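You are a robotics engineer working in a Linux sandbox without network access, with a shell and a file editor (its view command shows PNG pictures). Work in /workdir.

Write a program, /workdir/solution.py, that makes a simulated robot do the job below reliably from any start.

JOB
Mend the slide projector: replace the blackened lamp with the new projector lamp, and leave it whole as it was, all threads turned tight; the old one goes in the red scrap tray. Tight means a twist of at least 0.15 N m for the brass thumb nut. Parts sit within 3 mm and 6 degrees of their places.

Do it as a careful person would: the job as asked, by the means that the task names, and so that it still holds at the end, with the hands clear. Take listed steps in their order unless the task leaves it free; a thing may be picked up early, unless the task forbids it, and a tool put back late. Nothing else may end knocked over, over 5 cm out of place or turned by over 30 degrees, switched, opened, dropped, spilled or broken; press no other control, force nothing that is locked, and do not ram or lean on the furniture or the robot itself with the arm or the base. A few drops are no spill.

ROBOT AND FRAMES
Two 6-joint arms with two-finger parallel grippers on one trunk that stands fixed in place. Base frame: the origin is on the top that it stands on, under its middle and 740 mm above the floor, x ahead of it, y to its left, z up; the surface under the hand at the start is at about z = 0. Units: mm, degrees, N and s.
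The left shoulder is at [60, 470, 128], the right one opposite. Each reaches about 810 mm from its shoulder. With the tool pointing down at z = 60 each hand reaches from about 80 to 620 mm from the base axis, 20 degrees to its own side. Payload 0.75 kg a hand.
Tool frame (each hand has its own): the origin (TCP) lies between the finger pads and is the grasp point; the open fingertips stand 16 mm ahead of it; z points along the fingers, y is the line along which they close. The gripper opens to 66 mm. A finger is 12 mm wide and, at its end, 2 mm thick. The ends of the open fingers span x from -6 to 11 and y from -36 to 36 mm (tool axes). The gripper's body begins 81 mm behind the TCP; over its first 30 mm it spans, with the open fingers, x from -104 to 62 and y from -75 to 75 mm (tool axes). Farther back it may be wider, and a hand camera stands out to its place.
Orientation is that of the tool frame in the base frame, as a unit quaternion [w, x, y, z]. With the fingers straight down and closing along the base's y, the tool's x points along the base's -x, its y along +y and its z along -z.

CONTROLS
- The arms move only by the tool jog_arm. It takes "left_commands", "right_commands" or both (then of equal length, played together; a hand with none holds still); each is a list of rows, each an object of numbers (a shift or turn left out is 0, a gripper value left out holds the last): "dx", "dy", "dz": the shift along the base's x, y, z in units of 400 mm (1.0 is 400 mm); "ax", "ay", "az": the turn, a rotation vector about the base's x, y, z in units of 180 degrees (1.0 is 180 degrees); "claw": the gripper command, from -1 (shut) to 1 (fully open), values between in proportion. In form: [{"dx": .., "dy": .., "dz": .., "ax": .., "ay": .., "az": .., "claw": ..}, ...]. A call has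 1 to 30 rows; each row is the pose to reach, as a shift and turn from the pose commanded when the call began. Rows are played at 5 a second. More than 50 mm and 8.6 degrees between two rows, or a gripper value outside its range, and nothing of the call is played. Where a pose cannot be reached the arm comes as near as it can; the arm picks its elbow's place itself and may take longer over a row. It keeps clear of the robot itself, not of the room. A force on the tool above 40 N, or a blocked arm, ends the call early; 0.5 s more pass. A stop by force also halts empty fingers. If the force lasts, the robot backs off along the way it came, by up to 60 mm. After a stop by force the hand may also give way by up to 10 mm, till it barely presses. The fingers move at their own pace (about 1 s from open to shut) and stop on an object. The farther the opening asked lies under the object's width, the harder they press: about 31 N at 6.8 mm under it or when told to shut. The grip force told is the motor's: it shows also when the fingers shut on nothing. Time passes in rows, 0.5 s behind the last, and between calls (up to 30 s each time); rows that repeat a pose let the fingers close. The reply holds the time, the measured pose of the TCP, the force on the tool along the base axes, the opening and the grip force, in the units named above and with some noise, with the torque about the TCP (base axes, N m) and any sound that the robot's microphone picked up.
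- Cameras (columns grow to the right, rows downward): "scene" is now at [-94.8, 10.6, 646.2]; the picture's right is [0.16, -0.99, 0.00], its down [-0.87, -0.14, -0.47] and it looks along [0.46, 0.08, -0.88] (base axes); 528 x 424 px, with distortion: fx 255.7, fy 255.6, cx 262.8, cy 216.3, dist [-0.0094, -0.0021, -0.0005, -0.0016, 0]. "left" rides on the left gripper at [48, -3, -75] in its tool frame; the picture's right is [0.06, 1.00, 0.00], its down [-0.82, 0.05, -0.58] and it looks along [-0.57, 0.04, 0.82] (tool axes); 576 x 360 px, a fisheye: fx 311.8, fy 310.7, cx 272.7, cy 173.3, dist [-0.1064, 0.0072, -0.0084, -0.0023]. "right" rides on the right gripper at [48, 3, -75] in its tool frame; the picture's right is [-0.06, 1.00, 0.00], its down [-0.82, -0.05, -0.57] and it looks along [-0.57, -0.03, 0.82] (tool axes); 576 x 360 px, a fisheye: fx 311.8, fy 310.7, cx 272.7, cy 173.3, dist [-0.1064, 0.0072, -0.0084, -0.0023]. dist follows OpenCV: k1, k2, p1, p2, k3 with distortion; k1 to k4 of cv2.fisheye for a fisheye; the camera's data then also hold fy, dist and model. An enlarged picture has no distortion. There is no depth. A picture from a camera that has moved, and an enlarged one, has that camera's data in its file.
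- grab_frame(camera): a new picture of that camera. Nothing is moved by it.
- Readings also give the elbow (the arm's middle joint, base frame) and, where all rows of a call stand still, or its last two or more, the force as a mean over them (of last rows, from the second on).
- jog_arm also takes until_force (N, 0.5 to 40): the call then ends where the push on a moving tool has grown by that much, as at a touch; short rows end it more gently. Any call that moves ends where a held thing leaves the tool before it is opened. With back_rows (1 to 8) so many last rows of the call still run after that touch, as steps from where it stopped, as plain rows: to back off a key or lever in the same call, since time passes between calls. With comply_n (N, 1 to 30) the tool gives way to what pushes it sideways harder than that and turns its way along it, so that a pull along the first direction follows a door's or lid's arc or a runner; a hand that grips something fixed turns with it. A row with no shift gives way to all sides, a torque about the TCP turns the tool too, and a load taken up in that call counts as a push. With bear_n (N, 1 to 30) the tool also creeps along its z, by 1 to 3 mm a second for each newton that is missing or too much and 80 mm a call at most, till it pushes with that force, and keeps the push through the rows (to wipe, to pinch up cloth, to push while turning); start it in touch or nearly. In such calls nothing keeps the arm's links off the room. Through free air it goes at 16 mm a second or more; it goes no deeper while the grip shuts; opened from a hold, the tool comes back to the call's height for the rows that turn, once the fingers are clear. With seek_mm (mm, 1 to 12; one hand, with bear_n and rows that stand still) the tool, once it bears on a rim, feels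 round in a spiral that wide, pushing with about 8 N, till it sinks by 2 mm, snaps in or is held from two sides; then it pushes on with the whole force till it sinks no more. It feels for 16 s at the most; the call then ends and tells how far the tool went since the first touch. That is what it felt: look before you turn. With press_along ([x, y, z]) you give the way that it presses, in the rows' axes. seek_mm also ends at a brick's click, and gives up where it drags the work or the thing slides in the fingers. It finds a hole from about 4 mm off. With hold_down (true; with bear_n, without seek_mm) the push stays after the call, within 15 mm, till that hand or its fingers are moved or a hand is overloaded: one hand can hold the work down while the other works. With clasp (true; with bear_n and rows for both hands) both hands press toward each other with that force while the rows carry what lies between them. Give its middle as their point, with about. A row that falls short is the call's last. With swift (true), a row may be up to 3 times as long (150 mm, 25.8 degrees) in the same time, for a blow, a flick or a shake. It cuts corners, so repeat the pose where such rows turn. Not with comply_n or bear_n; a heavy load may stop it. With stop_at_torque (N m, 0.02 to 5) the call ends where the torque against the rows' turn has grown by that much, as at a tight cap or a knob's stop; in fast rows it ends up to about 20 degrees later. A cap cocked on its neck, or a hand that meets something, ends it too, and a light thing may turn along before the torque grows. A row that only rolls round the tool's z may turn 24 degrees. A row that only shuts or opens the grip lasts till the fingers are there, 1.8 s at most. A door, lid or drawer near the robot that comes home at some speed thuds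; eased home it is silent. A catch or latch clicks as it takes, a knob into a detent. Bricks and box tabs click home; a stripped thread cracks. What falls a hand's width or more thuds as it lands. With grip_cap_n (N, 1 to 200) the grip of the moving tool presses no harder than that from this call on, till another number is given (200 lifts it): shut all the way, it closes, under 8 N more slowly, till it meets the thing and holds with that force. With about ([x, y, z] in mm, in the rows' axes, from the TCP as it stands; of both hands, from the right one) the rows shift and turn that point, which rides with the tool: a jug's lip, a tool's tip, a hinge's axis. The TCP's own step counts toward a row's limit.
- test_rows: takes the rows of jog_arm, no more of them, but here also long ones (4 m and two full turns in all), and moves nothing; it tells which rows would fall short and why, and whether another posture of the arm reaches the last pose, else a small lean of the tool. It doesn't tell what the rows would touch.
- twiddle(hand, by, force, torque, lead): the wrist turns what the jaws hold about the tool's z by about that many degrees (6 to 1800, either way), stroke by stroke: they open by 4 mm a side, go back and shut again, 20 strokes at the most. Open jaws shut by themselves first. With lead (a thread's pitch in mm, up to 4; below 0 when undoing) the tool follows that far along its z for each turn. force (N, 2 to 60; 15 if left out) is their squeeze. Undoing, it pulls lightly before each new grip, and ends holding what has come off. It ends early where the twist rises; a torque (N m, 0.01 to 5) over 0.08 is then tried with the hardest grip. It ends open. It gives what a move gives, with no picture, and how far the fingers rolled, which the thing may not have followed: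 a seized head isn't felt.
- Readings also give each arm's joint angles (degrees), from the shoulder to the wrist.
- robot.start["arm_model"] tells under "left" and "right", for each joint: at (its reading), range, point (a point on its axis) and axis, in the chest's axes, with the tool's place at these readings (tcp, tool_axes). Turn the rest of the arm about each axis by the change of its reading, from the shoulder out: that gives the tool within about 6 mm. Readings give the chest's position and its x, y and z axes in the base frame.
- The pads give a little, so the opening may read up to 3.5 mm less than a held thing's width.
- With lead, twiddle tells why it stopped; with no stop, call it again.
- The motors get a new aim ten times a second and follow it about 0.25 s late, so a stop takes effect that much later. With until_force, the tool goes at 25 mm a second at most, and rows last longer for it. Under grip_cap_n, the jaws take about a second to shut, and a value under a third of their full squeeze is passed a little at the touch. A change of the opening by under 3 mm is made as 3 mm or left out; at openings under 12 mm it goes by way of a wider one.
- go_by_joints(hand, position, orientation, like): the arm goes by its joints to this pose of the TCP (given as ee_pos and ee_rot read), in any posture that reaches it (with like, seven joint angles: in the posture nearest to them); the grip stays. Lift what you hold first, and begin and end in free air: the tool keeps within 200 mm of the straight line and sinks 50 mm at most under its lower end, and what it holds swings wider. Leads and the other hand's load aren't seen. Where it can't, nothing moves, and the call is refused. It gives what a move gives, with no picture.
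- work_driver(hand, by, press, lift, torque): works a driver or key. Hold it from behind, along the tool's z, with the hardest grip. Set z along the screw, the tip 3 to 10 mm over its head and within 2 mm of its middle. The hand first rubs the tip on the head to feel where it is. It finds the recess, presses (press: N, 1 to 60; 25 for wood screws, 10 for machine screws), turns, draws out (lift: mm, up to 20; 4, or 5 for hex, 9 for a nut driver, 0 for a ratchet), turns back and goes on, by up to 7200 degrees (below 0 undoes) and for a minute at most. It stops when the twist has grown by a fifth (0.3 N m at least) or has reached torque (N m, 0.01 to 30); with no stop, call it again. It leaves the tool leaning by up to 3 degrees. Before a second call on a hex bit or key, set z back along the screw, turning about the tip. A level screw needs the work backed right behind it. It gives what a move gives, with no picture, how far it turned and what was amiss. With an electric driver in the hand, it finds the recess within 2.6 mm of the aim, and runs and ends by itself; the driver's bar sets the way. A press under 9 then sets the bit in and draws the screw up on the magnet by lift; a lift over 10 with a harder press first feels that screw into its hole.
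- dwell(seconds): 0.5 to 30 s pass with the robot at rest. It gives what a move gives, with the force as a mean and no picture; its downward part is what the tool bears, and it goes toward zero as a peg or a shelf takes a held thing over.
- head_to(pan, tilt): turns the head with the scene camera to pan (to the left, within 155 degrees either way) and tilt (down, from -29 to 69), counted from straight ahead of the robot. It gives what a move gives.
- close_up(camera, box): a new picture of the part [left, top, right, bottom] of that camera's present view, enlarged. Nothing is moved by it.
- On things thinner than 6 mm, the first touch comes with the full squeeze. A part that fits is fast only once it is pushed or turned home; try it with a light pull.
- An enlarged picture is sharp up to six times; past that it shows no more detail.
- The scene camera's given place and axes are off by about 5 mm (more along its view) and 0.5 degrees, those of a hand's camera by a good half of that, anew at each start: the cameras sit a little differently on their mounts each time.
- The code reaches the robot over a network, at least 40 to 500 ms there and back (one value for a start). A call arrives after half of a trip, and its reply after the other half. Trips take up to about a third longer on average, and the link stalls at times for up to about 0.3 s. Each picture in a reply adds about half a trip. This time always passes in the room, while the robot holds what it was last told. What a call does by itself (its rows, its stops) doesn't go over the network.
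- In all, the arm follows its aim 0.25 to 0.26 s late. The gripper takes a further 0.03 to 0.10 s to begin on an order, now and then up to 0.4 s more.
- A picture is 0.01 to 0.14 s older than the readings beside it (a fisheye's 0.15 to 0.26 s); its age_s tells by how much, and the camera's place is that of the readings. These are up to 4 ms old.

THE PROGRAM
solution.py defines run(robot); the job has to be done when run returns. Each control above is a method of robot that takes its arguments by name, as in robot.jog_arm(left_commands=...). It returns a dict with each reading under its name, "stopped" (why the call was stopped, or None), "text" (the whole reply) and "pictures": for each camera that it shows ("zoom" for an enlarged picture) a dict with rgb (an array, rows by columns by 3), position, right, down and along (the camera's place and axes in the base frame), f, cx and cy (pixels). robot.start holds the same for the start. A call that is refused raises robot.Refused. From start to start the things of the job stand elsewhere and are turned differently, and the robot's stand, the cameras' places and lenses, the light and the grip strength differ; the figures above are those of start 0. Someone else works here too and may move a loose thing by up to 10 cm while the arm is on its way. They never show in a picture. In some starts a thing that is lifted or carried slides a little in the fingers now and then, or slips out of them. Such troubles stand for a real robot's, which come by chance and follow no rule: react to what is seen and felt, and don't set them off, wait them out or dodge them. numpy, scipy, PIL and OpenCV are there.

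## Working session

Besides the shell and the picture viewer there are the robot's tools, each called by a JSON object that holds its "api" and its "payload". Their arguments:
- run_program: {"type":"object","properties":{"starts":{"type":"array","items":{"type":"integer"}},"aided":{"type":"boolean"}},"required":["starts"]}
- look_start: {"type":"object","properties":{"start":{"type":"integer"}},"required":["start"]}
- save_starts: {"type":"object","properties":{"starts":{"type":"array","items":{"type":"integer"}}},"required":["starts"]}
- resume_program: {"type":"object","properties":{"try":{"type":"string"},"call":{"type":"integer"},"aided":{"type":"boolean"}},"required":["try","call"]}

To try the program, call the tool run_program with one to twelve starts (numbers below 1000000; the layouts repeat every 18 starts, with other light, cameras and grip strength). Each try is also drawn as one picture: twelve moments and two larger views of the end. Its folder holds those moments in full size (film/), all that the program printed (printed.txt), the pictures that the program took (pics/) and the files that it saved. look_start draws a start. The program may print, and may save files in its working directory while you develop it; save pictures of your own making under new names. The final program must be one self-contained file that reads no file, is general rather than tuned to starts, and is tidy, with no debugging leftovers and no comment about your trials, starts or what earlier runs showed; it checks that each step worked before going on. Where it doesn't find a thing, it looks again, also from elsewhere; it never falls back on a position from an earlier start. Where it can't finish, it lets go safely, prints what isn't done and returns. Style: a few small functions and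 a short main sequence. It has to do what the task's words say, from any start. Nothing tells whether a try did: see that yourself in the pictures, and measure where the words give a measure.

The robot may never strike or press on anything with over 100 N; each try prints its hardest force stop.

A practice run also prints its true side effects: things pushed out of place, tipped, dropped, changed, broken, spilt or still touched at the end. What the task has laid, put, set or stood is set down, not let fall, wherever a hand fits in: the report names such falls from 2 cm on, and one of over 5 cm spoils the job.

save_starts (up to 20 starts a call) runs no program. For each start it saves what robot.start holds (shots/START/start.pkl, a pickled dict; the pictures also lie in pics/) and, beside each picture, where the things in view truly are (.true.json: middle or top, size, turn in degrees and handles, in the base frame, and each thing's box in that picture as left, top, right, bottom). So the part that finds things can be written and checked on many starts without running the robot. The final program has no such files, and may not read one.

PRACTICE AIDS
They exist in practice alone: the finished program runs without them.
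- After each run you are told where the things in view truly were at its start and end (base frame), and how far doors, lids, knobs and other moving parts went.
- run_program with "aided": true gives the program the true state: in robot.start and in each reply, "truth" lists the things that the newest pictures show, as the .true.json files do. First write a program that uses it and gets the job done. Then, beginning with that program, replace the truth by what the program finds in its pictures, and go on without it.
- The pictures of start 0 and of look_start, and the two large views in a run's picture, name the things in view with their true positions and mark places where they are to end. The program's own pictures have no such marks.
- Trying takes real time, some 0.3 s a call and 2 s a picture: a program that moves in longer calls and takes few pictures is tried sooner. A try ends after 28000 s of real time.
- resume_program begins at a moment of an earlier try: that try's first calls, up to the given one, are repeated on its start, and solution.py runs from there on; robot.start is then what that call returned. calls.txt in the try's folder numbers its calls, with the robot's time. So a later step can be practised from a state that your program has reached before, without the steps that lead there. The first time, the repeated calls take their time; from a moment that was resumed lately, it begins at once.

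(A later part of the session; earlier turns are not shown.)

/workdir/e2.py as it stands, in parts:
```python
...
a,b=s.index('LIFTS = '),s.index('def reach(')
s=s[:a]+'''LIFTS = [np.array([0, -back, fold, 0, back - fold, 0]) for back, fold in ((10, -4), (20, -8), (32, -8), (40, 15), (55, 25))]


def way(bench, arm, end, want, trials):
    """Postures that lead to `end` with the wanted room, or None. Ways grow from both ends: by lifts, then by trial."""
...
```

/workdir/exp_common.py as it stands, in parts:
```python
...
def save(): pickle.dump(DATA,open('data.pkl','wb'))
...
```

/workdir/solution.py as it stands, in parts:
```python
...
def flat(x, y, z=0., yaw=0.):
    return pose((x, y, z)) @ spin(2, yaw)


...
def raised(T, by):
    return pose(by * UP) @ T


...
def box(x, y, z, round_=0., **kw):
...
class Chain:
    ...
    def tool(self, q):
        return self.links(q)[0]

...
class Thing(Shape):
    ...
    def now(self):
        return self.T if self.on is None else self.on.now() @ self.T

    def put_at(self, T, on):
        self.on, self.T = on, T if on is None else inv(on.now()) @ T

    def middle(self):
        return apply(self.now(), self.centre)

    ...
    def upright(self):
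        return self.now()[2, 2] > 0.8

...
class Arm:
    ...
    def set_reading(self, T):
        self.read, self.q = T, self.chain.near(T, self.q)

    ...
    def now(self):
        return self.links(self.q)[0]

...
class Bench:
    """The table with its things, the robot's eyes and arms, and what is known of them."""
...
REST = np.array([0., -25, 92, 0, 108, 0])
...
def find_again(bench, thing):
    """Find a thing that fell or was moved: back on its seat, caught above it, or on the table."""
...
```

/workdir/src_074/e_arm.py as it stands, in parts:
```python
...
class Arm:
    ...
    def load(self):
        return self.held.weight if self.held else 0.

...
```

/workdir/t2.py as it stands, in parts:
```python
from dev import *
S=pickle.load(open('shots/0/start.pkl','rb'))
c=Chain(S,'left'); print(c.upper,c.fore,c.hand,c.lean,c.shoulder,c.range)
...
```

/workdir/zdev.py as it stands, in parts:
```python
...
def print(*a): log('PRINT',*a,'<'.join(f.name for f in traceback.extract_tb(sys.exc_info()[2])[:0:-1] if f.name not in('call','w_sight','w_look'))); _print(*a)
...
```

{"api": "run_program", "payload": {"starts": [700053,700060,700061,700062,700063,700064,700065,700066,700067,700068,700069,700070]}}

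```text
start 700053: the program ran to its end; ended at 923 s after 667 calls; force stops 0; side effects: none; picture: runs/074_start700053/film.png
truly, at the start (base frame, mm): slide projector middle [219.0, 84.0, 87.0], turned -117.0 degrees; lamp hood middle [249.0, 143.0, 107.0], turned -117.0 degrees; new projector lamp middle [268.0, -227.0, 24.0], turned -141.0 degrees; brass thumb nut middle [215.0, 160.0, 178.0], turned -117.0 degrees; brass thumb nut middle [283.0, 126.0, 178.0], turned -117.0 degrees; scrap top [332.0, 326.0, 4.0], turned -62.0 degrees; red scrap tray middle [332.0, 326.0, 15.0], turned -62.0 degrees; spare lamp parts board middle [301.0, -228.0, 11.0], turned -59.0 degrees; projector leaflet middle [612.0, 389.0, 133.0], turned -83.0 degrees
truly, at the end (base frame, mm): slide projector middle [219.0, 84.0, 87.0], turned -117.0 degrees; lamp hood middle [248.0, 142.0, 106.0], turned -117.0 degrees; new projector lamp middle [249.0, 143.0, 79.0], turned -46.0 degrees; brass thumb nut middle [215.0, 160.0, 178.0], turned -77.0 degrees; brass thumb nut middle [283.0, 126.0, 178.0], turned -119.0 degrees; blackened lamp middle [335.0, 342.0, 20.0], turned 13.0 degrees; scrap top [332.0, 327.0, 4.0], turned -62.0 degrees; red scrap tray middle [332.0, 327.0, 15.0], turned -62.0 degrees; spare lamp parts board middle [301.0, -228.0, 11.0], turned -59.0 degrees; projector leaflet middle [612.0, 389.0, 133.0], turned -83.0 degrees; toaster browning dial middle [130.0, 732.0, 38.0], turned to 100.0 degrees (shut 0.0, open 250.0)
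truly, parts that move: toaster browning dial turns from 0 (shut) to 250 (open) degrees: 100 at the start, 100 to 100 on the way, 100 at the end; toaster cancel button slides from 0 (shut) to 2 (open) mm: -0 at the start, -0 to -0 on the way, -0 at the end
Trouble: the heat baffle is not where it should be
Done.

start 700060: the program ran to its end; ended at 1095 s after 797 calls; force stops 0; side effects: none; picture: runs/074_start700060/film.png
truly, at the start (base frame, mm): slide projector middle [184.0, 91.0, 87.0], turned 38.0 degrees; lamp hood middle [132.0, 50.0, 107.0], turned 38.0 degrees; new projector lamp middle [353.0, 182.0, 24.0], turned 56.0 degrees; brass thumb nut middle [156.0, 21.0, 178.0], turned 38.0 degrees; brass thumb nut middle [109.0, 80.0, 178.0], turned 38.0 degrees; scrap top [-4.0, -202.0, 4.0], turned 49.0 degrees; spare lamp parts board middle [352.0, 226.0, 11.0], turned 33.0 degrees
truly, at the end (base frame, mm): slide projector middle [184.0, 91.0, 87.0], turned 38.0 degrees; lamp hood middle [131.0, 50.0, 106.0], turned 38.0 degrees; brass thumb nut middle [156.0, 21.0, 178.0], turned 79.0 degrees; brass thumb nut middle [109.0, 80.0, 178.0], turned 143.0 degrees; blackened lamp middle [5.0, -209.0, 20.0], turned 139.0 degrees; scrap top [0.0, -206.0, 4.0], turned 49.0 degrees; spare lamp parts board middle [352.0, 226.0, 11.0], turned 33.0 degrees
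Trouble: the thumb nut is not where it should be
Done.

start 700061: the program ran to its end; ended at 1016 s after 718 calls; force stops 0; side effects: none; picture: runs/074_start700061/film.png
truly, at the start (base frame, mm): slide projector middle [229.0, 52.0, 87.0], turned -129.0 degrees; lamp hood middle [270.0, 104.0, 107.0], turned -129.0 degrees; new projector lamp middle [174.0, -249.0, 22.0], turned -133.0 degrees; brass thumb nut middle [241.0, 127.0, 178.0], turned -129.0 degrees; brass thumb nut middle [300.0, 80.0, 178.0], turned -129.0 degrees; scrap top [154.0, 310.0, 4.0], turned -72.0 degrees; red scrap tray middle [154.0, 310.0, 15.0], turned -72.0 degrees; projector leaflet middle [497.0, 395.0, 133.0], turned -87.0 degrees; spare lamp parts board middle [226.0, -279.0, 11.0], turned -96.0 degrees
truly, at the end (base frame, mm): slide projector middle [229.0, 52.0, 87.0], turned -129.0 degrees; lamp hood middle [269.0, 103.0, 106.0], turned -129.0 degrees; new projector lamp middle [270.0, 104.0, 79.0], turned -75.0 degrees; brass thumb nut middle [241.0, 127.0, 178.0], turned -86.0 degrees; brass thumb nut middle [300.0, 80.0, 178.0], turned -47.0 degrees; blackened lamp middle [155.0, 311.0, 20.0], turned -44.0 degrees; scrap top [154.0, 310.0, 4.0], turned -72.0 degrees; projector leaflet middle [497.0, 395.0, 133.0], turned -87.0 degrees; spare lamp parts board middle [226.0, -279.0, 11.0], turned -96.0 degrees; red scrap tray middle [154.0, 310.0, 15.0], turned -72.0 degrees
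Done.

start 700062: the program ran to its end; ended at 1184 s after 754 calls; force stops 0; side effects: none; picture: runs/074_start700062/film.png
truly, at the start (base frame, mm): slide projector middle [221.0, -26.0, 87.0], turned -120.0 degrees; lamp hood middle [254.0, 31.0, 107.0], turned -120.0 degrees; new projector lamp middle [275.0, -318.0, 24.0], turned 139.0 degrees; brass thumb nut middle [222.0, 50.0, 178.0], turned -120.0 degrees; brass thumb nut middle [287.0, 12.0, 178.0], turned -120.0 degrees; scrap top [203.0, 387.0, 4.0], turned -119.0 degrees; spare lamp parts board middle [243.0, -279.0, 11.0], turned -103.0 degrees; red scrap tray middle [203.0, 387.0, 15.0], turned -119.0 degrees
truly, at the end (base frame, mm): slide projector middle [221.0, -26.0, 87.0], turned -120.0 degrees; copper heat baffle middle [254.0, 32.0, 147.0], turned -120.0 degrees; lamp hood middle [254.0, 30.0, 106.0], turned -120.0 degrees; brass thumb nut middle [222.0, 50.0, 178.0], turned -83.0 degrees; brass thumb nut middle [287.0, 12.0, 178.0], turned -82.0 degrees; blackened lamp middle [227.0, 381.0, 20.0], turned -16.0 degrees; scrap top [203.0, 387.0, 4.0], turned -119.0 degrees; red scrap tray middle [203.0, 387.0, 15.0], turned -119.0 degrees; projector leaflet middle [540.0, 409.0, 133.0], turned -90.0 degrees; spare lamp parts board middle [243.0, -279.0, 11.0], turned -103.0 degrees
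truly, parts that move: toaster browning dial turns from 0 (shut) to 250 (open) degrees: 100 at the start, 100 to 100 on the way, 100 at the end
Trouble: there is no room to take the heat baffle
Done.

start 700063: the program ran to its end; ended at 1162 s after 700 calls; force stops 0; side effects: none; picture: runs/074_start700063/film.png
truly, at the start (base frame, mm): slide projector middle [258.0, 19.0, 87.0], turned -130.0 degrees; lamp hood middle [300.0, 70.0, 107.0], turned -130.0 degrees; new projector lamp middle [165.0, -312.0, 24.0], turned 67.0 degrees; brass thumb nut middle [270.0, 94.0, 178.0], turned -130.0 degrees; brass thumb nut middle [329.0, 46.0, 178.0], turned -130.0 degrees; scrap top [105.0, 289.0, 4.0], turned -129.0 degrees; red scrap tray middle [105.0, 289.0, 15.0], turned -129.0 degrees; spare lamp parts board middle [145.0, -270.0, 11.0], turned -101.0 degrees; projector leaflet middle [469.0, 402.0, 133.0], turned -95.0 degrees
truly, at the end (base frame, mm): slide projector middle [258.0, 19.0, 87.0], turned -130.0 degrees; lamp hood middle [299.0, 70.0, 106.0], turned -129.0 degrees; new projector lamp middle [300.0, 70.0, 79.0], turned -53.0 degrees; brass thumb nut middle [270.0, 94.0, 178.0], turned -88.0 degrees; brass thumb nut middle [329.0, 46.0, 178.0], turned -101.0 degrees; blackened lamp middle [99.0, 295.0, 20.0], turned -55.0 degrees; scrap top [105.0, 289.0, 4.0], turned -129.0 degrees; projector leaflet middle [469.0, 402.0, 133.0], turned -95.0 degrees; spare lamp parts board middle [145.0, -270.0, 11.0], turned -102.0 degrees; red scrap tray middle [105.0, 289.0, 15.0], turned -129.0 degrees
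Done.

start 700064: the program ran to its end; ended at 1109 s after 751 calls; force stops 0; side effects: none; picture: runs/074_start700064/film.png
truly, at the start (base frame, mm): slide projector middle [291.0, 11.0, 87.0], turned 102.0 degrees; lamp hood middle [304.0, -54.0, 107.0], turned 102.0 degrees; new projector lamp middle [316.0, 172.0, 16.0], turned -130.0 degrees; brass thumb nut middle [341.0, -46.0, 178.0], turned 102.0 degrees; brass thumb nut middle [267.0, -61.0, 178.0], turned 102.0 degrees; scrap top [40.0, -166.0, 4.0], turned 72.0 degrees; red scrap tray middle [40.0, -166.0, 15.0], turned 72.0 degrees; spare lamp parts board middle [442.0, 297.0, 11.0], turned 18.0 degrees
truly, at the end (base frame, mm): slide projector middle [292.0, 11.0, 87.0], turned 102.0 degrees; lamp hood middle [306.0, -52.0, 106.0], turned 102.0 degrees; new projector lamp middle [306.0, -53.0, 79.0], turned -122.0 degrees; brass thumb nut middle [343.0, -45.0, 178.0], turned 137.0 degrees; brass thumb nut middle [269.0, -61.0, 178.0], turned -137.0 degrees; blackened lamp middle [38.0, -165.0, 20.0], turned 147.0 degrees; scrap top [41.0, -166.0, 4.0], turned 72.0 degrees; spare lamp parts board middle [442.0, 297.0, 11.0], turned 18.0 degrees
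truly, parts that move: toaster browning dial turns from 0 (shut) to 250 (open) degrees: 100 at the start, 100 to 100 on the way, 100 at the end; toaster cancel button slides from 0 (shut) to 2 (open) mm: -0 at the start, -0 to -0 on the way, -0 at the end
Done.

start 700065: the program ran to its end; ended at 1150 s after 764 calls; force stops 0; side effects: none; picture: runs/074_start700065/film.png
truly, at the start (base frame, mm): slide projector middle [215.0, 179.0, 87.0], turned 9.0 degrees; lamp hood middle [150.0, 168.0, 107.0], turned 9.0 degrees; new projector lamp middle [489.0, 305.0, 24.0], turned -119.0 degrees; brass thumb nut middle [156.0, 130.0, 178.0], turned 9.0 degrees; brass thumb nut middle [144.0, 205.0, 178.0], turned 9.0 degrees; scrap top [25.0, -204.0, 4.0], turned 26.0 degrees; spare lamp parts board middle [483.0, 269.0, 11.0], turned 55.0 degrees
truly, at the end (base frame, mm): slide projector middle [215.0, 179.0, 87.0], turned 9.0 degrees; lamp hood middle [150.0, 167.0, 106.0], turned 9.0 degrees; brass thumb nut middle [156.0, 130.0, 178.0], turned 19.0 degrees; brass thumb nut middle [144.0, 205.0, 178.0], turned 47.0 degrees; blackened lamp middle [32.0, -207.0, 20.0], turned 117.0 degrees; scrap top [25.0, -203.0, 4.0], turned 26.0 degrees; spare lamp parts board middle [483.0, 270.0, 11.0], turned 56.0 degrees
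truly, parts that move: toaster browning dial turns from 0 (shut) to 250 (open) degrees: 100 at the start, 100 to 100 on the way, 100 at the end; toaster cancel button slides from 0 (shut) to 2 (open) mm: -0 at the start, -0 to -0 on the way, -0 at the end
Trouble: there is no room to take the thumb nut
Done.

start 700066: the program ran to its end; ended at 1188 s after 705 calls; force stops 0; side effects: none; picture: runs/074_start700066/film.png
truly, at the start (base frame, mm): slide projector middle [189.0, -67.0, 87.0], turned 69.0 degrees; lamp hood middle [166.0, -128.0, 107.0], turned 69.0 degrees; new projector lamp middle [203.0, 292.0, 24.0], turned 88.0 degrees; brass thumb nut middle [202.0, -142.0, 178.0], turned 69.0 degrees; brass thumb nut middle [131.0, -115.0, 178.0], turned 69.0 degrees; scrap top [224.0, -307.0, 4.0], turned 59.0 degrees; red scrap tray middle [224.0, -307.0, 15.0], turned 59.0 degrees; spare lamp parts board middle [202.0, 247.0, 11.0], turned 107.0 degrees
truly, at the end (base frame, mm): slide projector middle [190.0, -67.0, 87.0], turned 69.0 degrees; lamp hood middle [167.0, -128.0, 106.0], turned 69.0 degrees; new projector lamp middle [166.0, -128.0, 79.0], turned 94.0 degrees; brass thumb nut middle [202.0, -142.0, 178.0], turned 107.0 degrees; brass thumb nut middle [131.0, -115.0, 178.0], turned 109.0 degrees; blackened lamp middle [228.0, -305.0, 20.0], turned 13.0 degrees; scrap top [229.0, -305.0, 4.0], turned 59.0 degrees; red scrap tray middle [229.0, -305.0, 15.0], turned 59.0 degrees; toaster browning dial middle [320.0, -732.0, 38.0], turned to 100.0 degrees (shut 0.0, open 250.0); spare lamp parts board middle [201.0, 247.0, 11.0], turned 107.0 degrees; toaster cancel button middle [380.0, -735.0, 38.0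], slid to -0.0 (shut 0.0, open 2.0); toaster lever middle [350.0, -841.0, 126.0], slid to -0.0 (shut 0.0, open 76.0)
truly, parts that move: toaster browning dial turns from 0 (shut) to 250 (open) degrees: 100 at the start, 100 to 100 on the way, 100 at the end; toaster cancel button slides from 0 (shut) to 2 (open) mm: -0 at the start, -0 to -0 on the way, -0 at the end; toaster lever slides from 0 (shut) to 76 (open) mm: -0 at the start, -0 to -0 on the way, -0 at the end
Done.

start 700067: the program ran to its end; ended at 987 s after 738 calls; force stops 0; side effects: none; picture: runs/074_start700067/film.png
truly, at the start (base frame, mm): slide projector middle [253.0, 118.0, 87.0], turned 13.0 degrees; lamp hood middle [189.0, 103.0, 107.0], turned 13.0 degrees; new projector lamp middle [335.0, 381.0, 16.0], turned -60.0 degrees; brass thumb nut middle [197.0, 66.0, 178.0], turned 13.0 degrees; brass thumb nut middle [180.0, 140.0, 178.0], turned 13.0 degrees; scrap top [61.0, -152.0, 4.0], turned 82.0 degrees; spare lamp parts board middle [433.0, 258.0, 11.0], turned 56.0 degrees
truly, at the end (base frame, mm): slide projector middle [253.0, 118.0, 87.0], turned 13.0 degrees; lamp hood middle [188.0, 104.0, 106.0], turned 13.0 degrees; new projector lamp middle [188.0, 103.0, 79.0], turned 50.0 degrees; brass thumb nut middle [197.0, 66.0, 178.0], turned 49.0 degrees; brass thumb nut middle [180.0, 140.0, 178.0], turned 17.0 degrees; blackened lamp middle [68.0, -150.0, 20.0], turned 38.0 degrees; scrap top [64.0, -146.0, 4.0], turned 82.0 degrees; spare lamp parts board middle [433.0, 258.0, 11.0], turned 56.0 degrees
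truly, parts that move: toaster browning dial turns from 0 (shut) to 250 (open) degrees: 100 at the start, 100 to 100 on the way, 100 at the end
Trouble: the thumb nut is not where it should be
Done.

start 700068: the program ran to its end; ended at 1070 s after 678 calls; force stops 0; side effects: none; picture: runs/074_start700068/film.png
truly, at the start (base frame, mm): slide projector middle [181.0, -22.0, 87.0], turned 84.0 degrees; lamp hood middle [174.0, -88.0, 107.0], turned 84.0 degrees; new projector lamp middle [109.0, 261.0, 24.0], turned -17.0 degrees; brass thumb nut middle [212.0, -92.0, 178.0], turned 84.0 degrees; brass thumb nut middle [137.0, -84.0, 178.0], turned 84.0 degrees; scrap top [155.0, -295.0, 4.0], turned 56.0 degrees; red scrap tray middle [155.0, -295.0, 15.0], turned 56.0 degrees; spare lamp parts board middle [80.0, 252.0, 11.0], turned 65.0 degrees
truly, at the end (base frame, mm): slide projector middle [181.0, -22.0, 87.0], turned 84.0 degrees; lamp hood middle [175.0, -87.0, 106.0], turned 84.0 degrees; new projector lamp middle [174.0, -88.0, 79.0], turned 155.0 degrees; brass thumb nut middle [212.0, -92.0, 178.0], turned 122.0 degrees; brass thumb nut middle [136.0, -83.0, 178.0], turned 126.0 degrees; blackened lamp middle [150.0, -295.0, 20.0], turned 117.0 degrees; scrap top [155.0, -295.0, 4.0], turned 56.0 degrees; toaster browning dial middle [270.0, -682.0, 38.0], turned to 100.0 degrees (shut 0.0, open 250.0); toaster cancel button middle [330.0, -685.0, 38.0], slid to -0.0 (shut 0.0, open 2.0); toaster lever middle [300.0, -791.0, 126.0], slid to -0.0 (shut 0.0, open 76.0); red scrap tray middle [155.0, -295.0, 15.0], turned 56.0 degrees; toaster middle [300.0, -822.0, 95.0], turned 180.0 degrees; spare lamp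 parts board middle [80.0, 252.0, 11.0], turned 65.0 degrees
truly, parts that move: toaster browning dial turns from 0 (shut) to 250 (open) degrees: 100 at the start, 100 to 100 on the way, 100 at the end; toaster cancel button slides from 0 (shut) to 2 (open) mm: -0 at the start, -0 to -0 on the way, -0 at the end; toaster lever slides from 0 (shut) to 76 (open) mm: -0 at the start, -0 to -0 on the way, -0 at the end; kettle switch turns from 0 (shut) to 14 (open) degrees: 0 at the start, 0 to 0 on the way, 0 at the end
Done.

start 700069: the program ran to its end; ended at 1161 s after 701 calls; force stops 0; side effects: none; picture: runs/074_start700069/film.png
truly, at the start (base frame, mm): slide projector middle [215.0, 105.0, 87.0], turned 19.0 degrees; lamp hood middle [152.0, 84.0, 107.0], turned 19.0 degrees; new projector lamp middle [417.0, 273.0, 24.0], turned 12.0 degrees; brass thumb nut middle [164.0, 48.0, 178.0], turned 19.0 degrees; brass thumb nut middle [140.0, 120.0, 178.0], turned 19.0 degrees; scrap top [20.0, -179.0, 4.0], turned 42.0 degrees; spare lamp parts board middle [467.0, 273.0, 11.0], turned 43.0 degrees
truly, at the end (base frame, mm): slide projector middle [215.0, 105.0, 87.0], turned 19.0 degrees; lamp hood middle [152.0, 83.0, 106.0], turned 19.0 degrees; new projector lamp middle [152.0, 84.0, 79.0], turned 103.0 degrees; brass thumb nut middle [164.0, 48.0, 178.0], turned 21.0 degrees; brass thumb nut middle [140.0, 120.0, 178.0], turned 61.0 degrees; blackened lamp middle [27.0, -176.0, 20.0], turned 133.0 degrees; scrap top [20.0, -178.0, 4.0], turned 42.0 degrees; spare lamp parts board middle [467.0, 272.0, 11.0], turned 43.0 degrees
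truly, parts that move: toaster browning dial turns from 0 (shut) to 250 (open) degrees: 100 at the start, 100 to 100 on the way, 100 at the end
Done.

start 700070: the program ran to its end; ended at 1088 s after 739 calls; force stops 0; side effects: none; picture: runs/074_start700070/film.png
truly, at the start (base frame, mm): slide projector middle [216.0, 128.0, 87.0], turned 2.0 degrees; lamp hood middle [150.0, 125.0, 107.0], turned 2.0 degrees; new projector lamp middle [428.0, 285.0, 24.0], turned -30.0 degrees; brass thumb nut middle [151.0, 87.0, 178.0], turned 2.0 degrees; brass thumb nut middle [148.0, 163.0, 178.0], turned 2.0 degrees; scrap top [31.0, -219.0, 4.0], turned 9.0 degrees; spare lamp parts board middle [459.0, 251.0, 11.0], turned 24.0 degrees
truly, at the end (base frame, mm): slide projector middle [216.0, 127.0, 87.0], turned 2.0 degrees; lamp hood middle [150.0, 124.0, 106.0], turned 2.0 degrees; new projector lamp middle [150.0, 125.0, 79.0], turned 86.0 degrees; brass thumb nut middle [151.0, 87.0, 178.0], turned 39.0 degrees; brass thumb nut middle [148.0, 163.0, 178.0], turned 43.0 degrees; blackened lamp middle [35.0, -212.0, 20.0], turned 101.0 degrees; scrap top [32.0, -219.0, 4.0], turned 9.0 degrees; spare lamp parts board middle [459.0, 251.0, 11.0], turned 24.0 degrees
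truly, parts that move: toaster browning dial turns from 0 (shut) to 250 (open) degrees: 100 at the start, 100 to 100 on the way, 100 at the end; toaster lever slides from 0 (shut) to 76 (open) mm: -0 at the start, -0 to -0 on the way, -0 at the end
Trouble: the chimney is not where it should be
Done.
```

```bash
cd /workdir && cmp solution.py final_074.py && echo same && cat sheet.py && python3 sheet.py 074
```

```text
same
"""sheet.py RUN : for each start the pictures of chimney and baffle back on their seats, and the end"""
import sys,glob,json
from dev import *
rows=[]
for d in sorted(glob.glob(f'runs/{sys.argv[1]}*')):
    fs=sorted(glob.glob(d+'/pics/*_zoom.png'),key=lambda f:int(os.path.basename(f).split('_')[0]))
    ims=[np.array(Image.open(f).convert('RGB')) for f in fs]
    def copper(im):
        t=np.log(im[::4,::4]+4.); return np.mean((t[...,0]-t[...,1]>.33)&(t[...,2]-t[...,1]<-.2)&(t[...,2]-t[...,1]>-.75))
    P=np.array([json.load(open(f[:-4]+'.json'))['position'] for f in fs]); c=np.array([copper(i) for i in ims])
    big=[i for i in range(len(fs)) if c[i]>.04 and P[i,2]>240 and i>len(fs)*.6]
    runs=np.split(big,np.nonzero(np.diff(big)>1)[0]+1); r=max(runs,key=len); k=r[-1]
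    pick=[r[0]-5,r[0]-4,k,len(fs)-1]
    cells=[cv2.resize(ims[i],(200,200),interpolation=cv2.INTER_AREA) for i in pick[1:]]
    cv2.putText(cells[0],d[-6:],(3,14),0,.5,(255,255,0),2); rows.append(np.hstack(cells))
if len(rows)%2: rows.append(rows[0]*0)
Image.fromarray(np.vstack([np.hstack(rows[i:i+2]) for i in range(0,len(rows),2)])).save('pics/a.png')
```

View /workdir/pics/a.png

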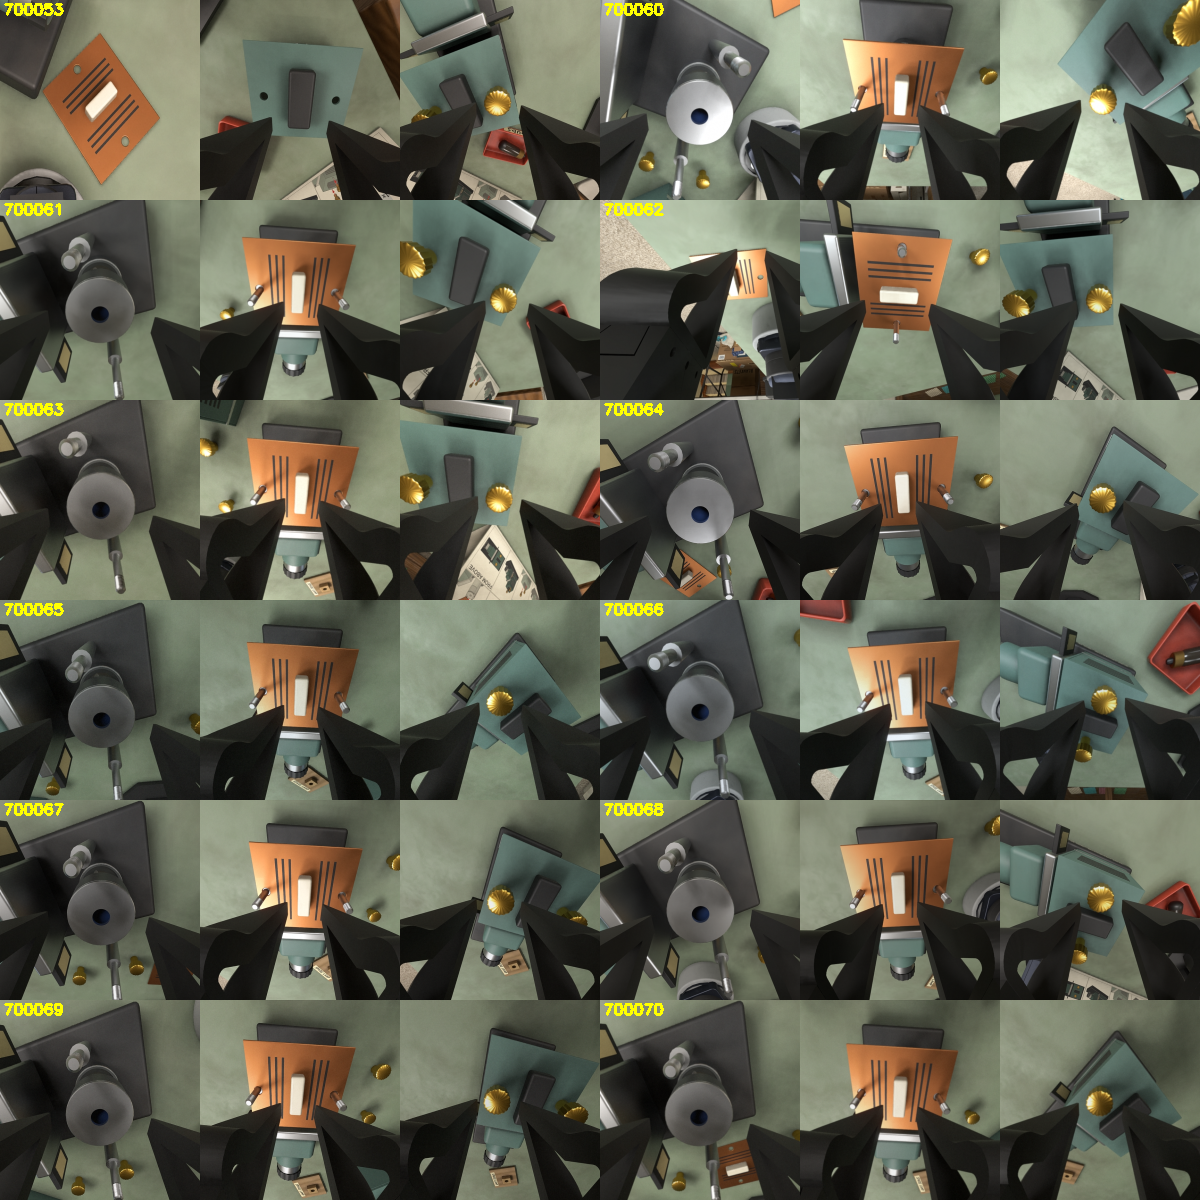

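```bash
cd /workdir && cat > /tmp/v.py <<'E'
import glob,os,json,numpy as np,cv2
from PIL import Image, ImageDraw
def pics(run):
    fs=sorted(glob.glob(f'runs/{run}/pics/*.png'),key=lambda f:int(os.path.basename(f).split('_')[0]))
    fs=[f for f in fs if not os.path.basename(f).startswith('000')]
    cs=[l.split() for l in open(f'runs/{run}/calls.txt') if 'close_up' in l or 'grab_frame' in l]
    return fs,cs
def sheet(rows,out,W=195):
    im=Image.new('RGB',(W*8,W*len(rows)))
    for j,(name,sel) in enumerate(rows):
        for i,(f,c) in enumerate(sel[:8]):
            p=Image.open(f).convert('RGB'); p.thumbnail((W,W))
            ImageDraw.Draw(p).text((3,3),f'{name} c{c[0]}',fill=(255,255,0)); im.paste(p,(W*i,W*j))
    im.save(out)
rows=[]
for s in (700053,700062):
    fs,cs=pics(f'074_start{s}'); z=list(zip(fs,cs))
    tail=z[-56:-8] if s==700062 else z[-56:-8]
    for k in range(0,48,8): rows.append((s%100,tail[k:k+8]))
sheet(rows,'pics/a.png',160)
rows=[]
for s in (700060,700067,700070):
    fs,cs=pics(f'074_start{s}'); z=list(zip(fs,cs))
    P=np.array([json.load(open(f[:-4]+'.json'))['position'] for f in fs])
    heads=[i for i in range(len(fs)) if P[i,2]>560 and P[i,0]<0 and float(cs[i][1])>70]
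    print(s,[(cs[i][0],cs[i][1]) for i in heads])
    k=heads[0]
    rows.append((s%100,z[k-3:k+5])); rows.append((s%100,z[k+5:k+13]))
sheet(rows,'pics/b.png')
E
python3 /tmp/v.py
```

```text
700060 [('109', '155.0'), ('610', '781.9'), ('611', '782.1')]
700067 [('117', '159.6')]
700070 [('243', '363.2')]
```

View /workdir/pics/a.png

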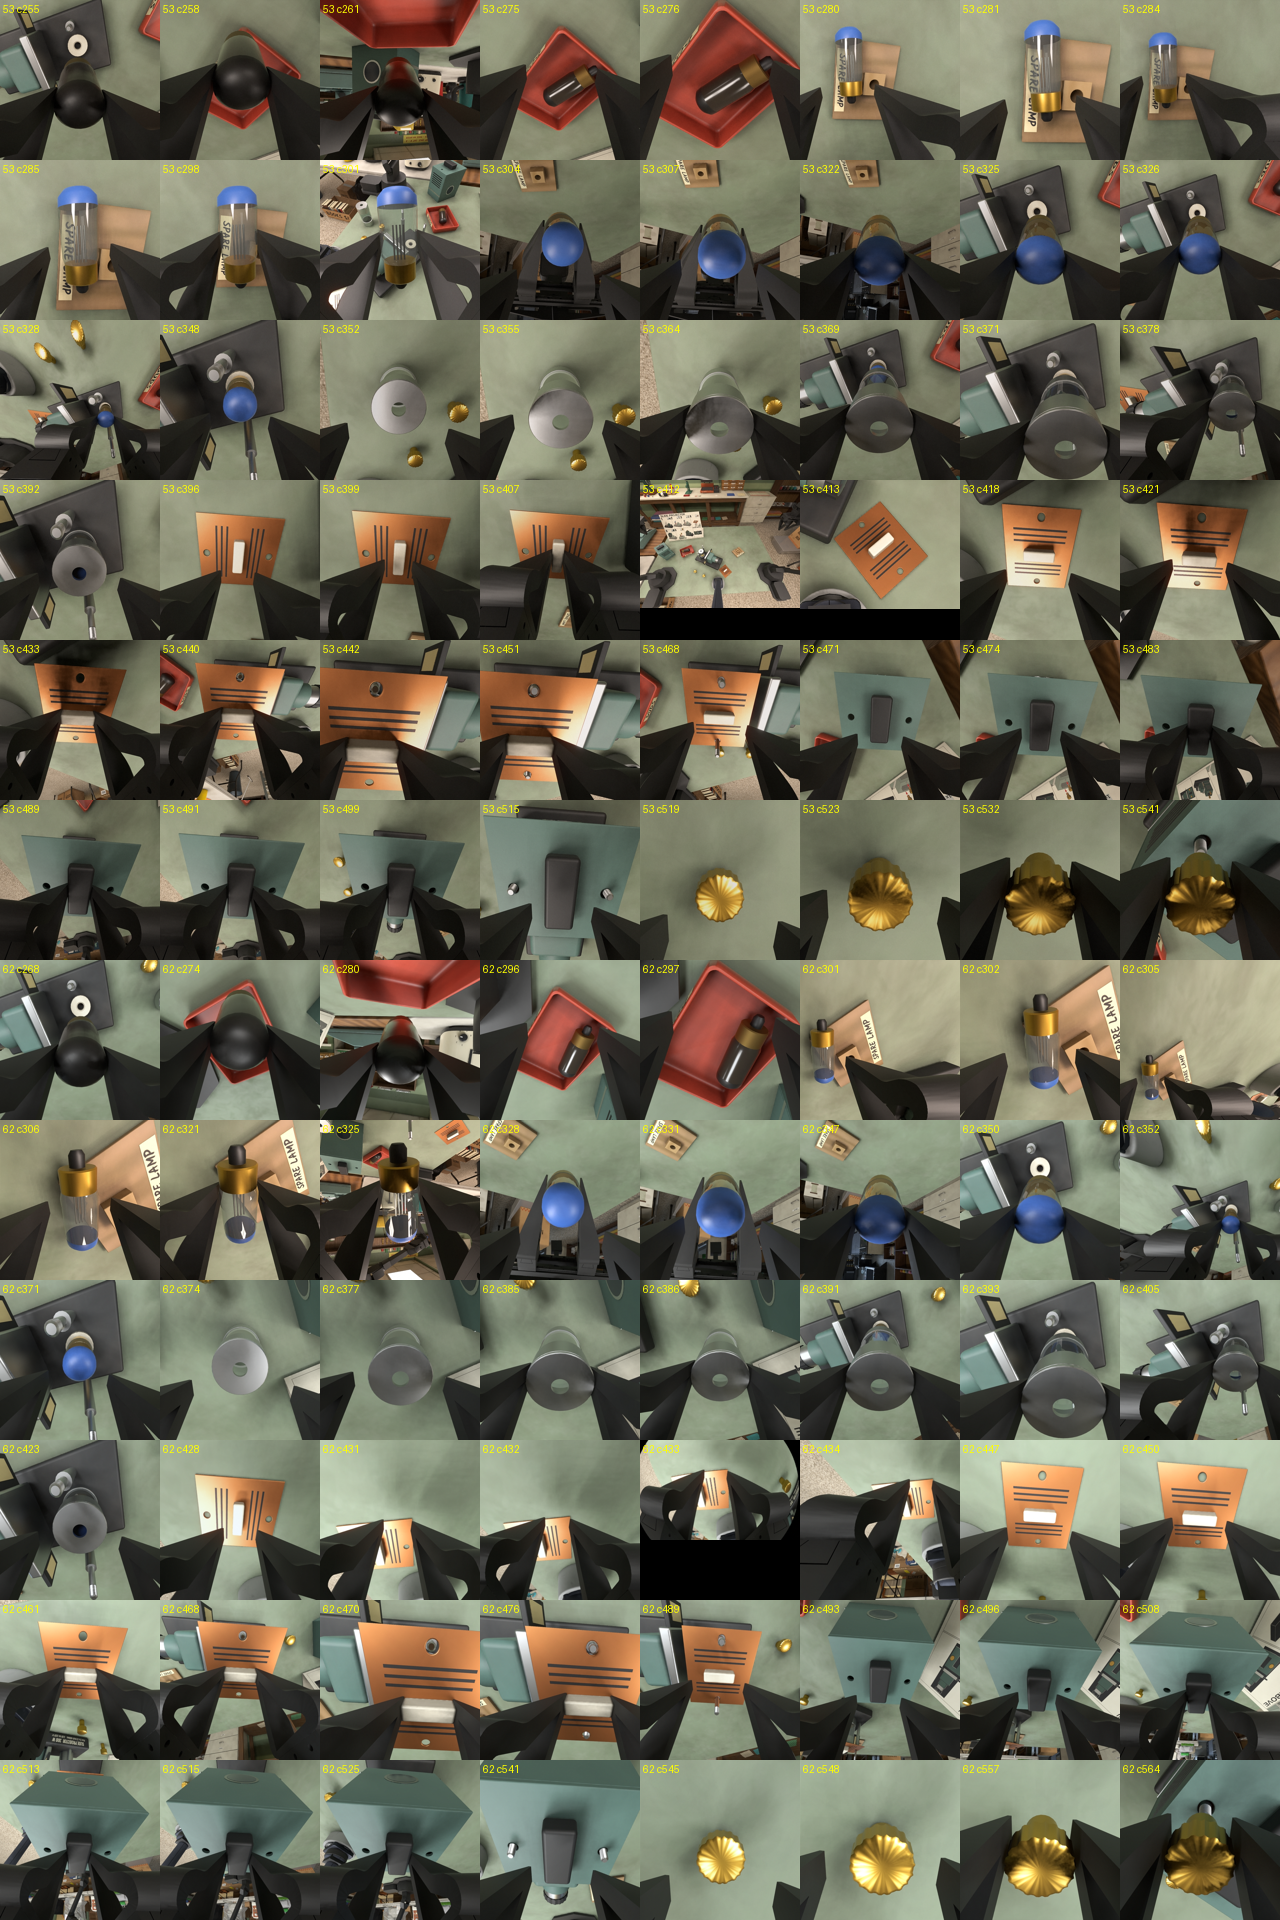

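View /workdir/pics/b.png

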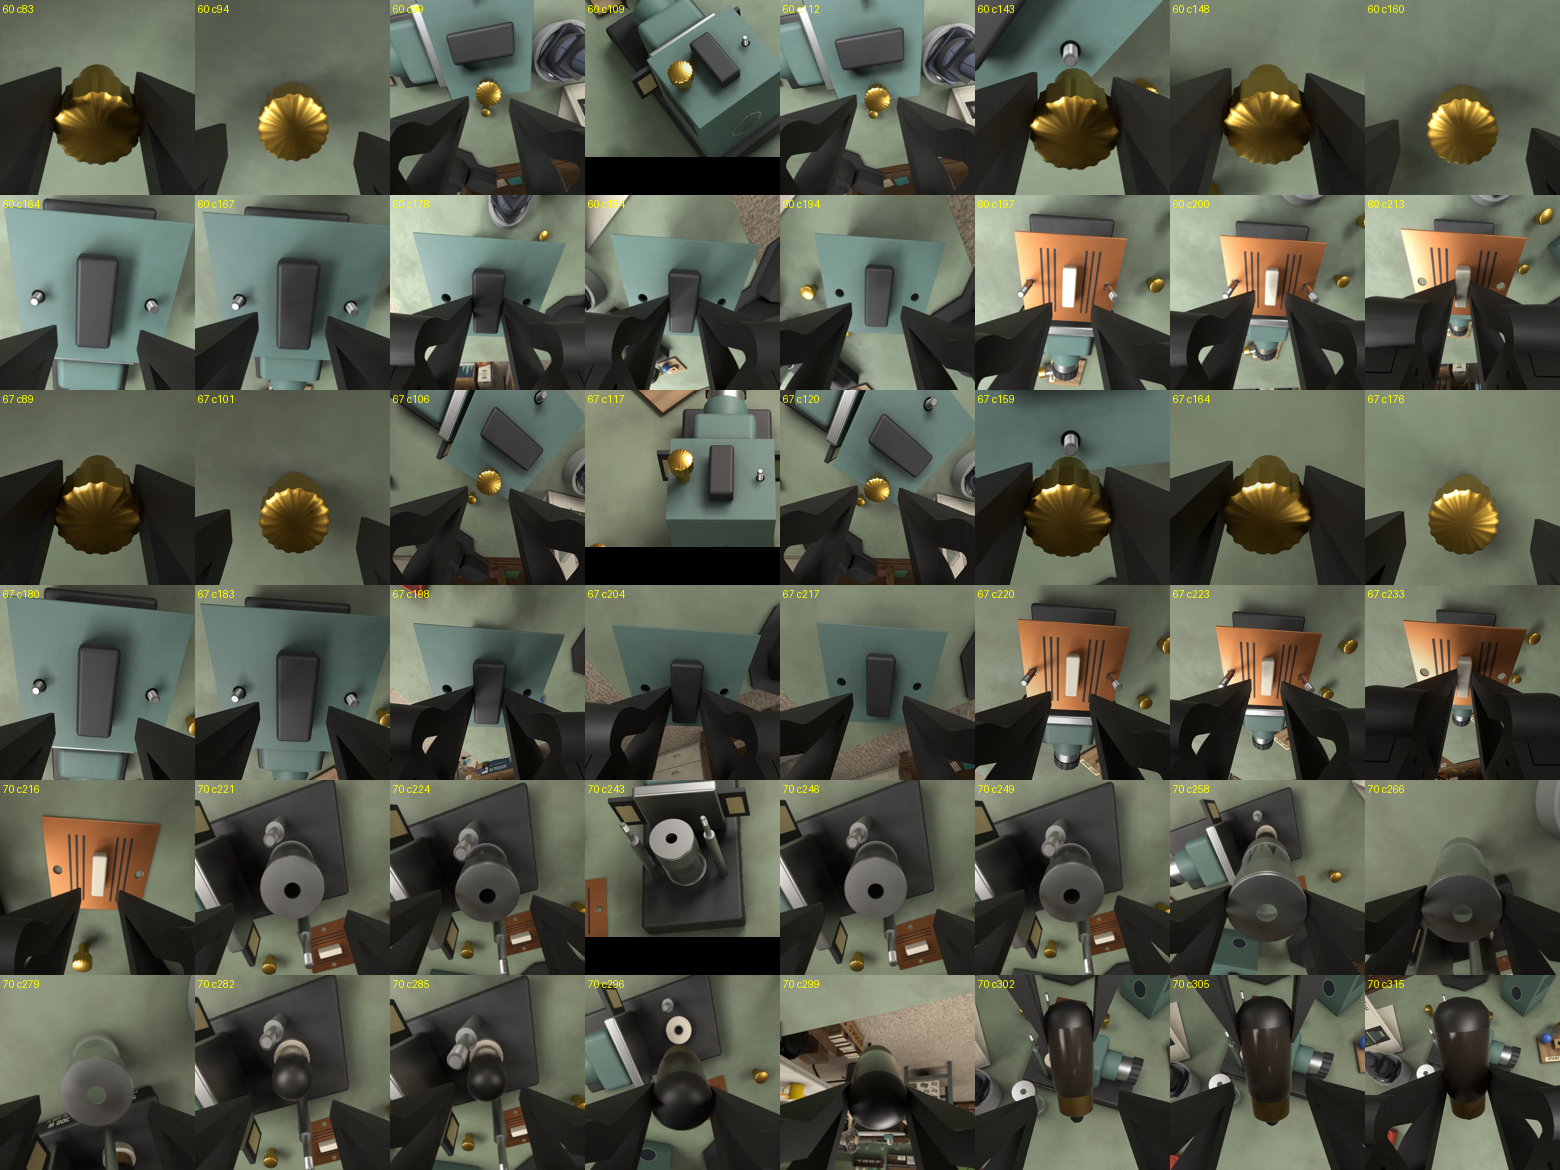

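```bash
cd /workdir && cat dev.py | head -40; ls shots | head -3; sed -n 46,80p src/e_arm.py; sed -n 101,113p src/a_geom.py; cat runs/073_start700053/pics/232_zoom.json
```

```text
import json,pickle,glob,os,sys,time
from PIL import Image
for _f in sorted(glob.glob('/workdir/src/[a-y]_*.py')): exec(compile(open(_f).read(),_f,'exec'))
np.set_printoptions(precision=2,suppress=True,linewidth=200)
def loadpic(path):
    path=path.replace('.png','')
    d=json.load(open(path+'.json')); d['rgb']=np.array(Image.open(path+'.png').convert('RGB'))
    return View(d)
def crop(im,box,scale,grid=20):
    if isinstance(im,str): im=np.array(Image.open(im).convert('RGB'))
    l,t,r,b=box
    c=cv2.resize(im[t:b,l:r],None,fx=scale,fy=scale,interpolation=cv2.INTER_CUBIC)
    if grid:
      for x in range((l//grid+1)*grid,r,grid):
        X=int((x-l+.5)*scale); cv2.line(c,(X,0),(X,8),(255,255,0),1); cv2.putText(c,str(x),(X-10,20),0,.35,(255,255,0))
      for y in range((t//grid+1)*grid,b,grid):
        Y=int((y-t+.5)*scale); cv2.line(c,(0,Y),(8,Y),(255,255,0),1); cv2.putText(c,str(y),(10,Y+4),0,.35,(255,255,0))
    return c
def overlay(view,things,scale=1.5,step=4,gain=1.0,used=None):
    im=cv2.resize(np.clip(view.rgb*gain,0,255).astype(np.uint8),None,fx=scale,fy=scale,interpolation=cv2.INTER_CUBIC)
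    rows=outline(view,things,used if used is not None else range(len(things)),step)
    if len(rows):
      uv=view.pixels(placed(rows,[T for _,T in things]))
      cols=[(255,0,255),(255,255,0),(0,255,255),(255,60,60),(80,255,80),(255,255,255)]
      for r,p in zip(rows,uv):
        p=(p+.5)*scale-.5
        cv2.circle(im,(int(p[0]*16),int(p[1]*16)),10,cols[int(r[0])%6],-1,cv2.LINE_AA,4)
    return im
def sheet(ims,out='pics/a.png',cols=3):
    w=max(i.shape[1] for i in ims);h=max(i.shape[0] for i in ims)
    cols=min(cols,len(ims))
    W=np.zeros((h*((len(ims)+cols-1)//cols),w*cols,3),np.uint8)
    for k,i in enumerate(ims): W[h*(k//cols):h*(k//cols)+i.shape[0],w*(k%cols):w*(k%cols)+i.shape[1]]=i
    Image.fromarray(W).save(out)
def hit(view,Tc,uv,axis,val):
    """point where pixel's ray meets plane; Tc = camera pose in object frame"""
    r=view.rays(np.array(uv,float))@Tc[:3,:3].T
    t=(val-Tc[axis,3])/r[...,axis]
    return Tc[:3,3]+r*t[...,None]
def loadrun(run,tags=None):
0
1
10


def enlarged(robot, camera, lens, T, point, radius):
    """A close picture of a ball round the point, from a camera at T."""
    q = apply(inv(T), point)
    uv = np.clip(lens.pixels(q), 30, (lens.w - 30, lens.h - 30))
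    half = max(np.arctan2(radius, norm(q)) * lens.f[0], 30)
    frame = np.clip(np.r_[uv - half, uv + half], 0, (lens.w, lens.h) * 2)
    return View(robot.close_up(camera=camera, box=frame.tolist())['pictures']['zoom'])


class Head:
    """The scene camera. A view's pose(x) is the camera's true pose if its group of the belief is x."""
    side, held, spread = 'head', None, np.array([4, 4, 6, 0.4, 0.4, 0.4])

    def __init__(self, robot, belief):
        self.robot, self.belief, self.lens = robot, belief, View(robot.start['pictures']['scene'])

    def turn(self, pan, tilt):
        self.robot.head_to(pan=float(pan), tilt=float(tilt))
        self.lens = View(self.robot.grab_frame(camera='scene')['pictures']['scene'])

    def placed(self, view):
        within = inv(self.lens.T) @ view.T
        view.pose = lambda x: self.lens.T @ nudge(x) @ within
        view.T = view.pose(self.belief['head'])
        return view

    def wide(self):
        return self.placed(View(self.robot.grab_frame(camera='scene')['pictures']['scene']))

    def picture(self, point, radius):
        T = self.lens.T @ nudge(self.belief['head'])
        return self.placed(enlarged(self.robot, 'scene', self.lens, T, point, radius))

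class View:
    """A picture with its lens; T is the camera's pose."""

    def __init__(self, pic):
        self.rgb = np.asarray(pic['rgb'])
        self.h, self.w = self.rgb.shape[:2]
        axes = np.column_stack([pic['right'], pic['down'], pic['along']])
        self.T = pose(pic['position'], Rotation.from_matrix(axes).as_matrix())
        self.f = np.array([pic['f'], pic.get('fy', pic['f'])])
        self.c = np.array([pic['cx'], pic['cy']])
        self.dist = pic.get('dist')
        self.fisheye = pic.get('model') == 'fisheye'

{"position": [-84.4, -3.5, 656.6], "right": [-0.0469, -0.9989, 0.0], "down": [-0.8033, 0.0377, -0.5944], "along": [0.5937, -0.0279, -0.8042], "f": 1597.1, "cx": 709.5, "cy": 95.0, "age_s": 0.038}
```

```bash
cd /workdir && cat > /tmp/off.py <<'E'
import sys; sys.path.insert(0,'/workdir')
import dev
from dev import *
R='runs/073_start700053/pics/'
def raw(n):
    d=json.load(open(R+n+'.json')); d['rgb']=np.array(Image.open(R+n+'.png').convert('RGB')); return d
class Fake:
    class Refused(Exception): pass
    def __init__(s):
        s.start=pickle.load(open('shots/0/start.pkl','rb')); s.start['pictures']['scene']=raw('238_scene')
    def grab_frame(s,camera): return {'pictures':{'scene':raw('238_scene')}}
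    def close_up(s,camera,box):
        w=box[2]-box[0]; return {'pictures':{'zoom':raw('232_zoom' if w<95 else '233_zoom')}}
dev.draw_back=lambda b:None; dev.rest=lambda b,a:None
for fixed in (False,True):
    b=Bench(Fake())
    for a in b.arms: a.q=np.array(REST,float); a.set_reading(a.chain.tool(a.q))
    b.projector.T=flat(249,143,0,-117); b.tray.T=flat(333,329,0,-62)
    b.to_wall=b.bare=np.full((120,160),200.)
    for t,T in ((b.hood,flat(164,279,0,-27)),(b.nuts[0],flat(107,200)),(b.nuts[1],flat(66,121))): t.on,t.T=None,T
    b.baffle.put_at(raised(b.projector.now()@b.baffle.seat,60),None); b.baffle.lost=True
    keep=dev.stands_without
    if not fixed: dev.stands_without=lambda b,p:False
    try:
        dev.find_again(b,b.baffle); print(fixed,'baffle',b.baffle.middle(),'upright',b.baffle.upright(),'projector lost',b.projector.lost)
    except Trouble as t: print(fixed,'Trouble:',t)
    dev.stands_without=keep
E
timeout 150 python3 /tmp/off.py; cmp solution.py final_074.py && echo same
```

```text
False Trouble: the projector is not where it should be
True baffle [364.6  232.81   8.93] upright False projector lost False
same
```

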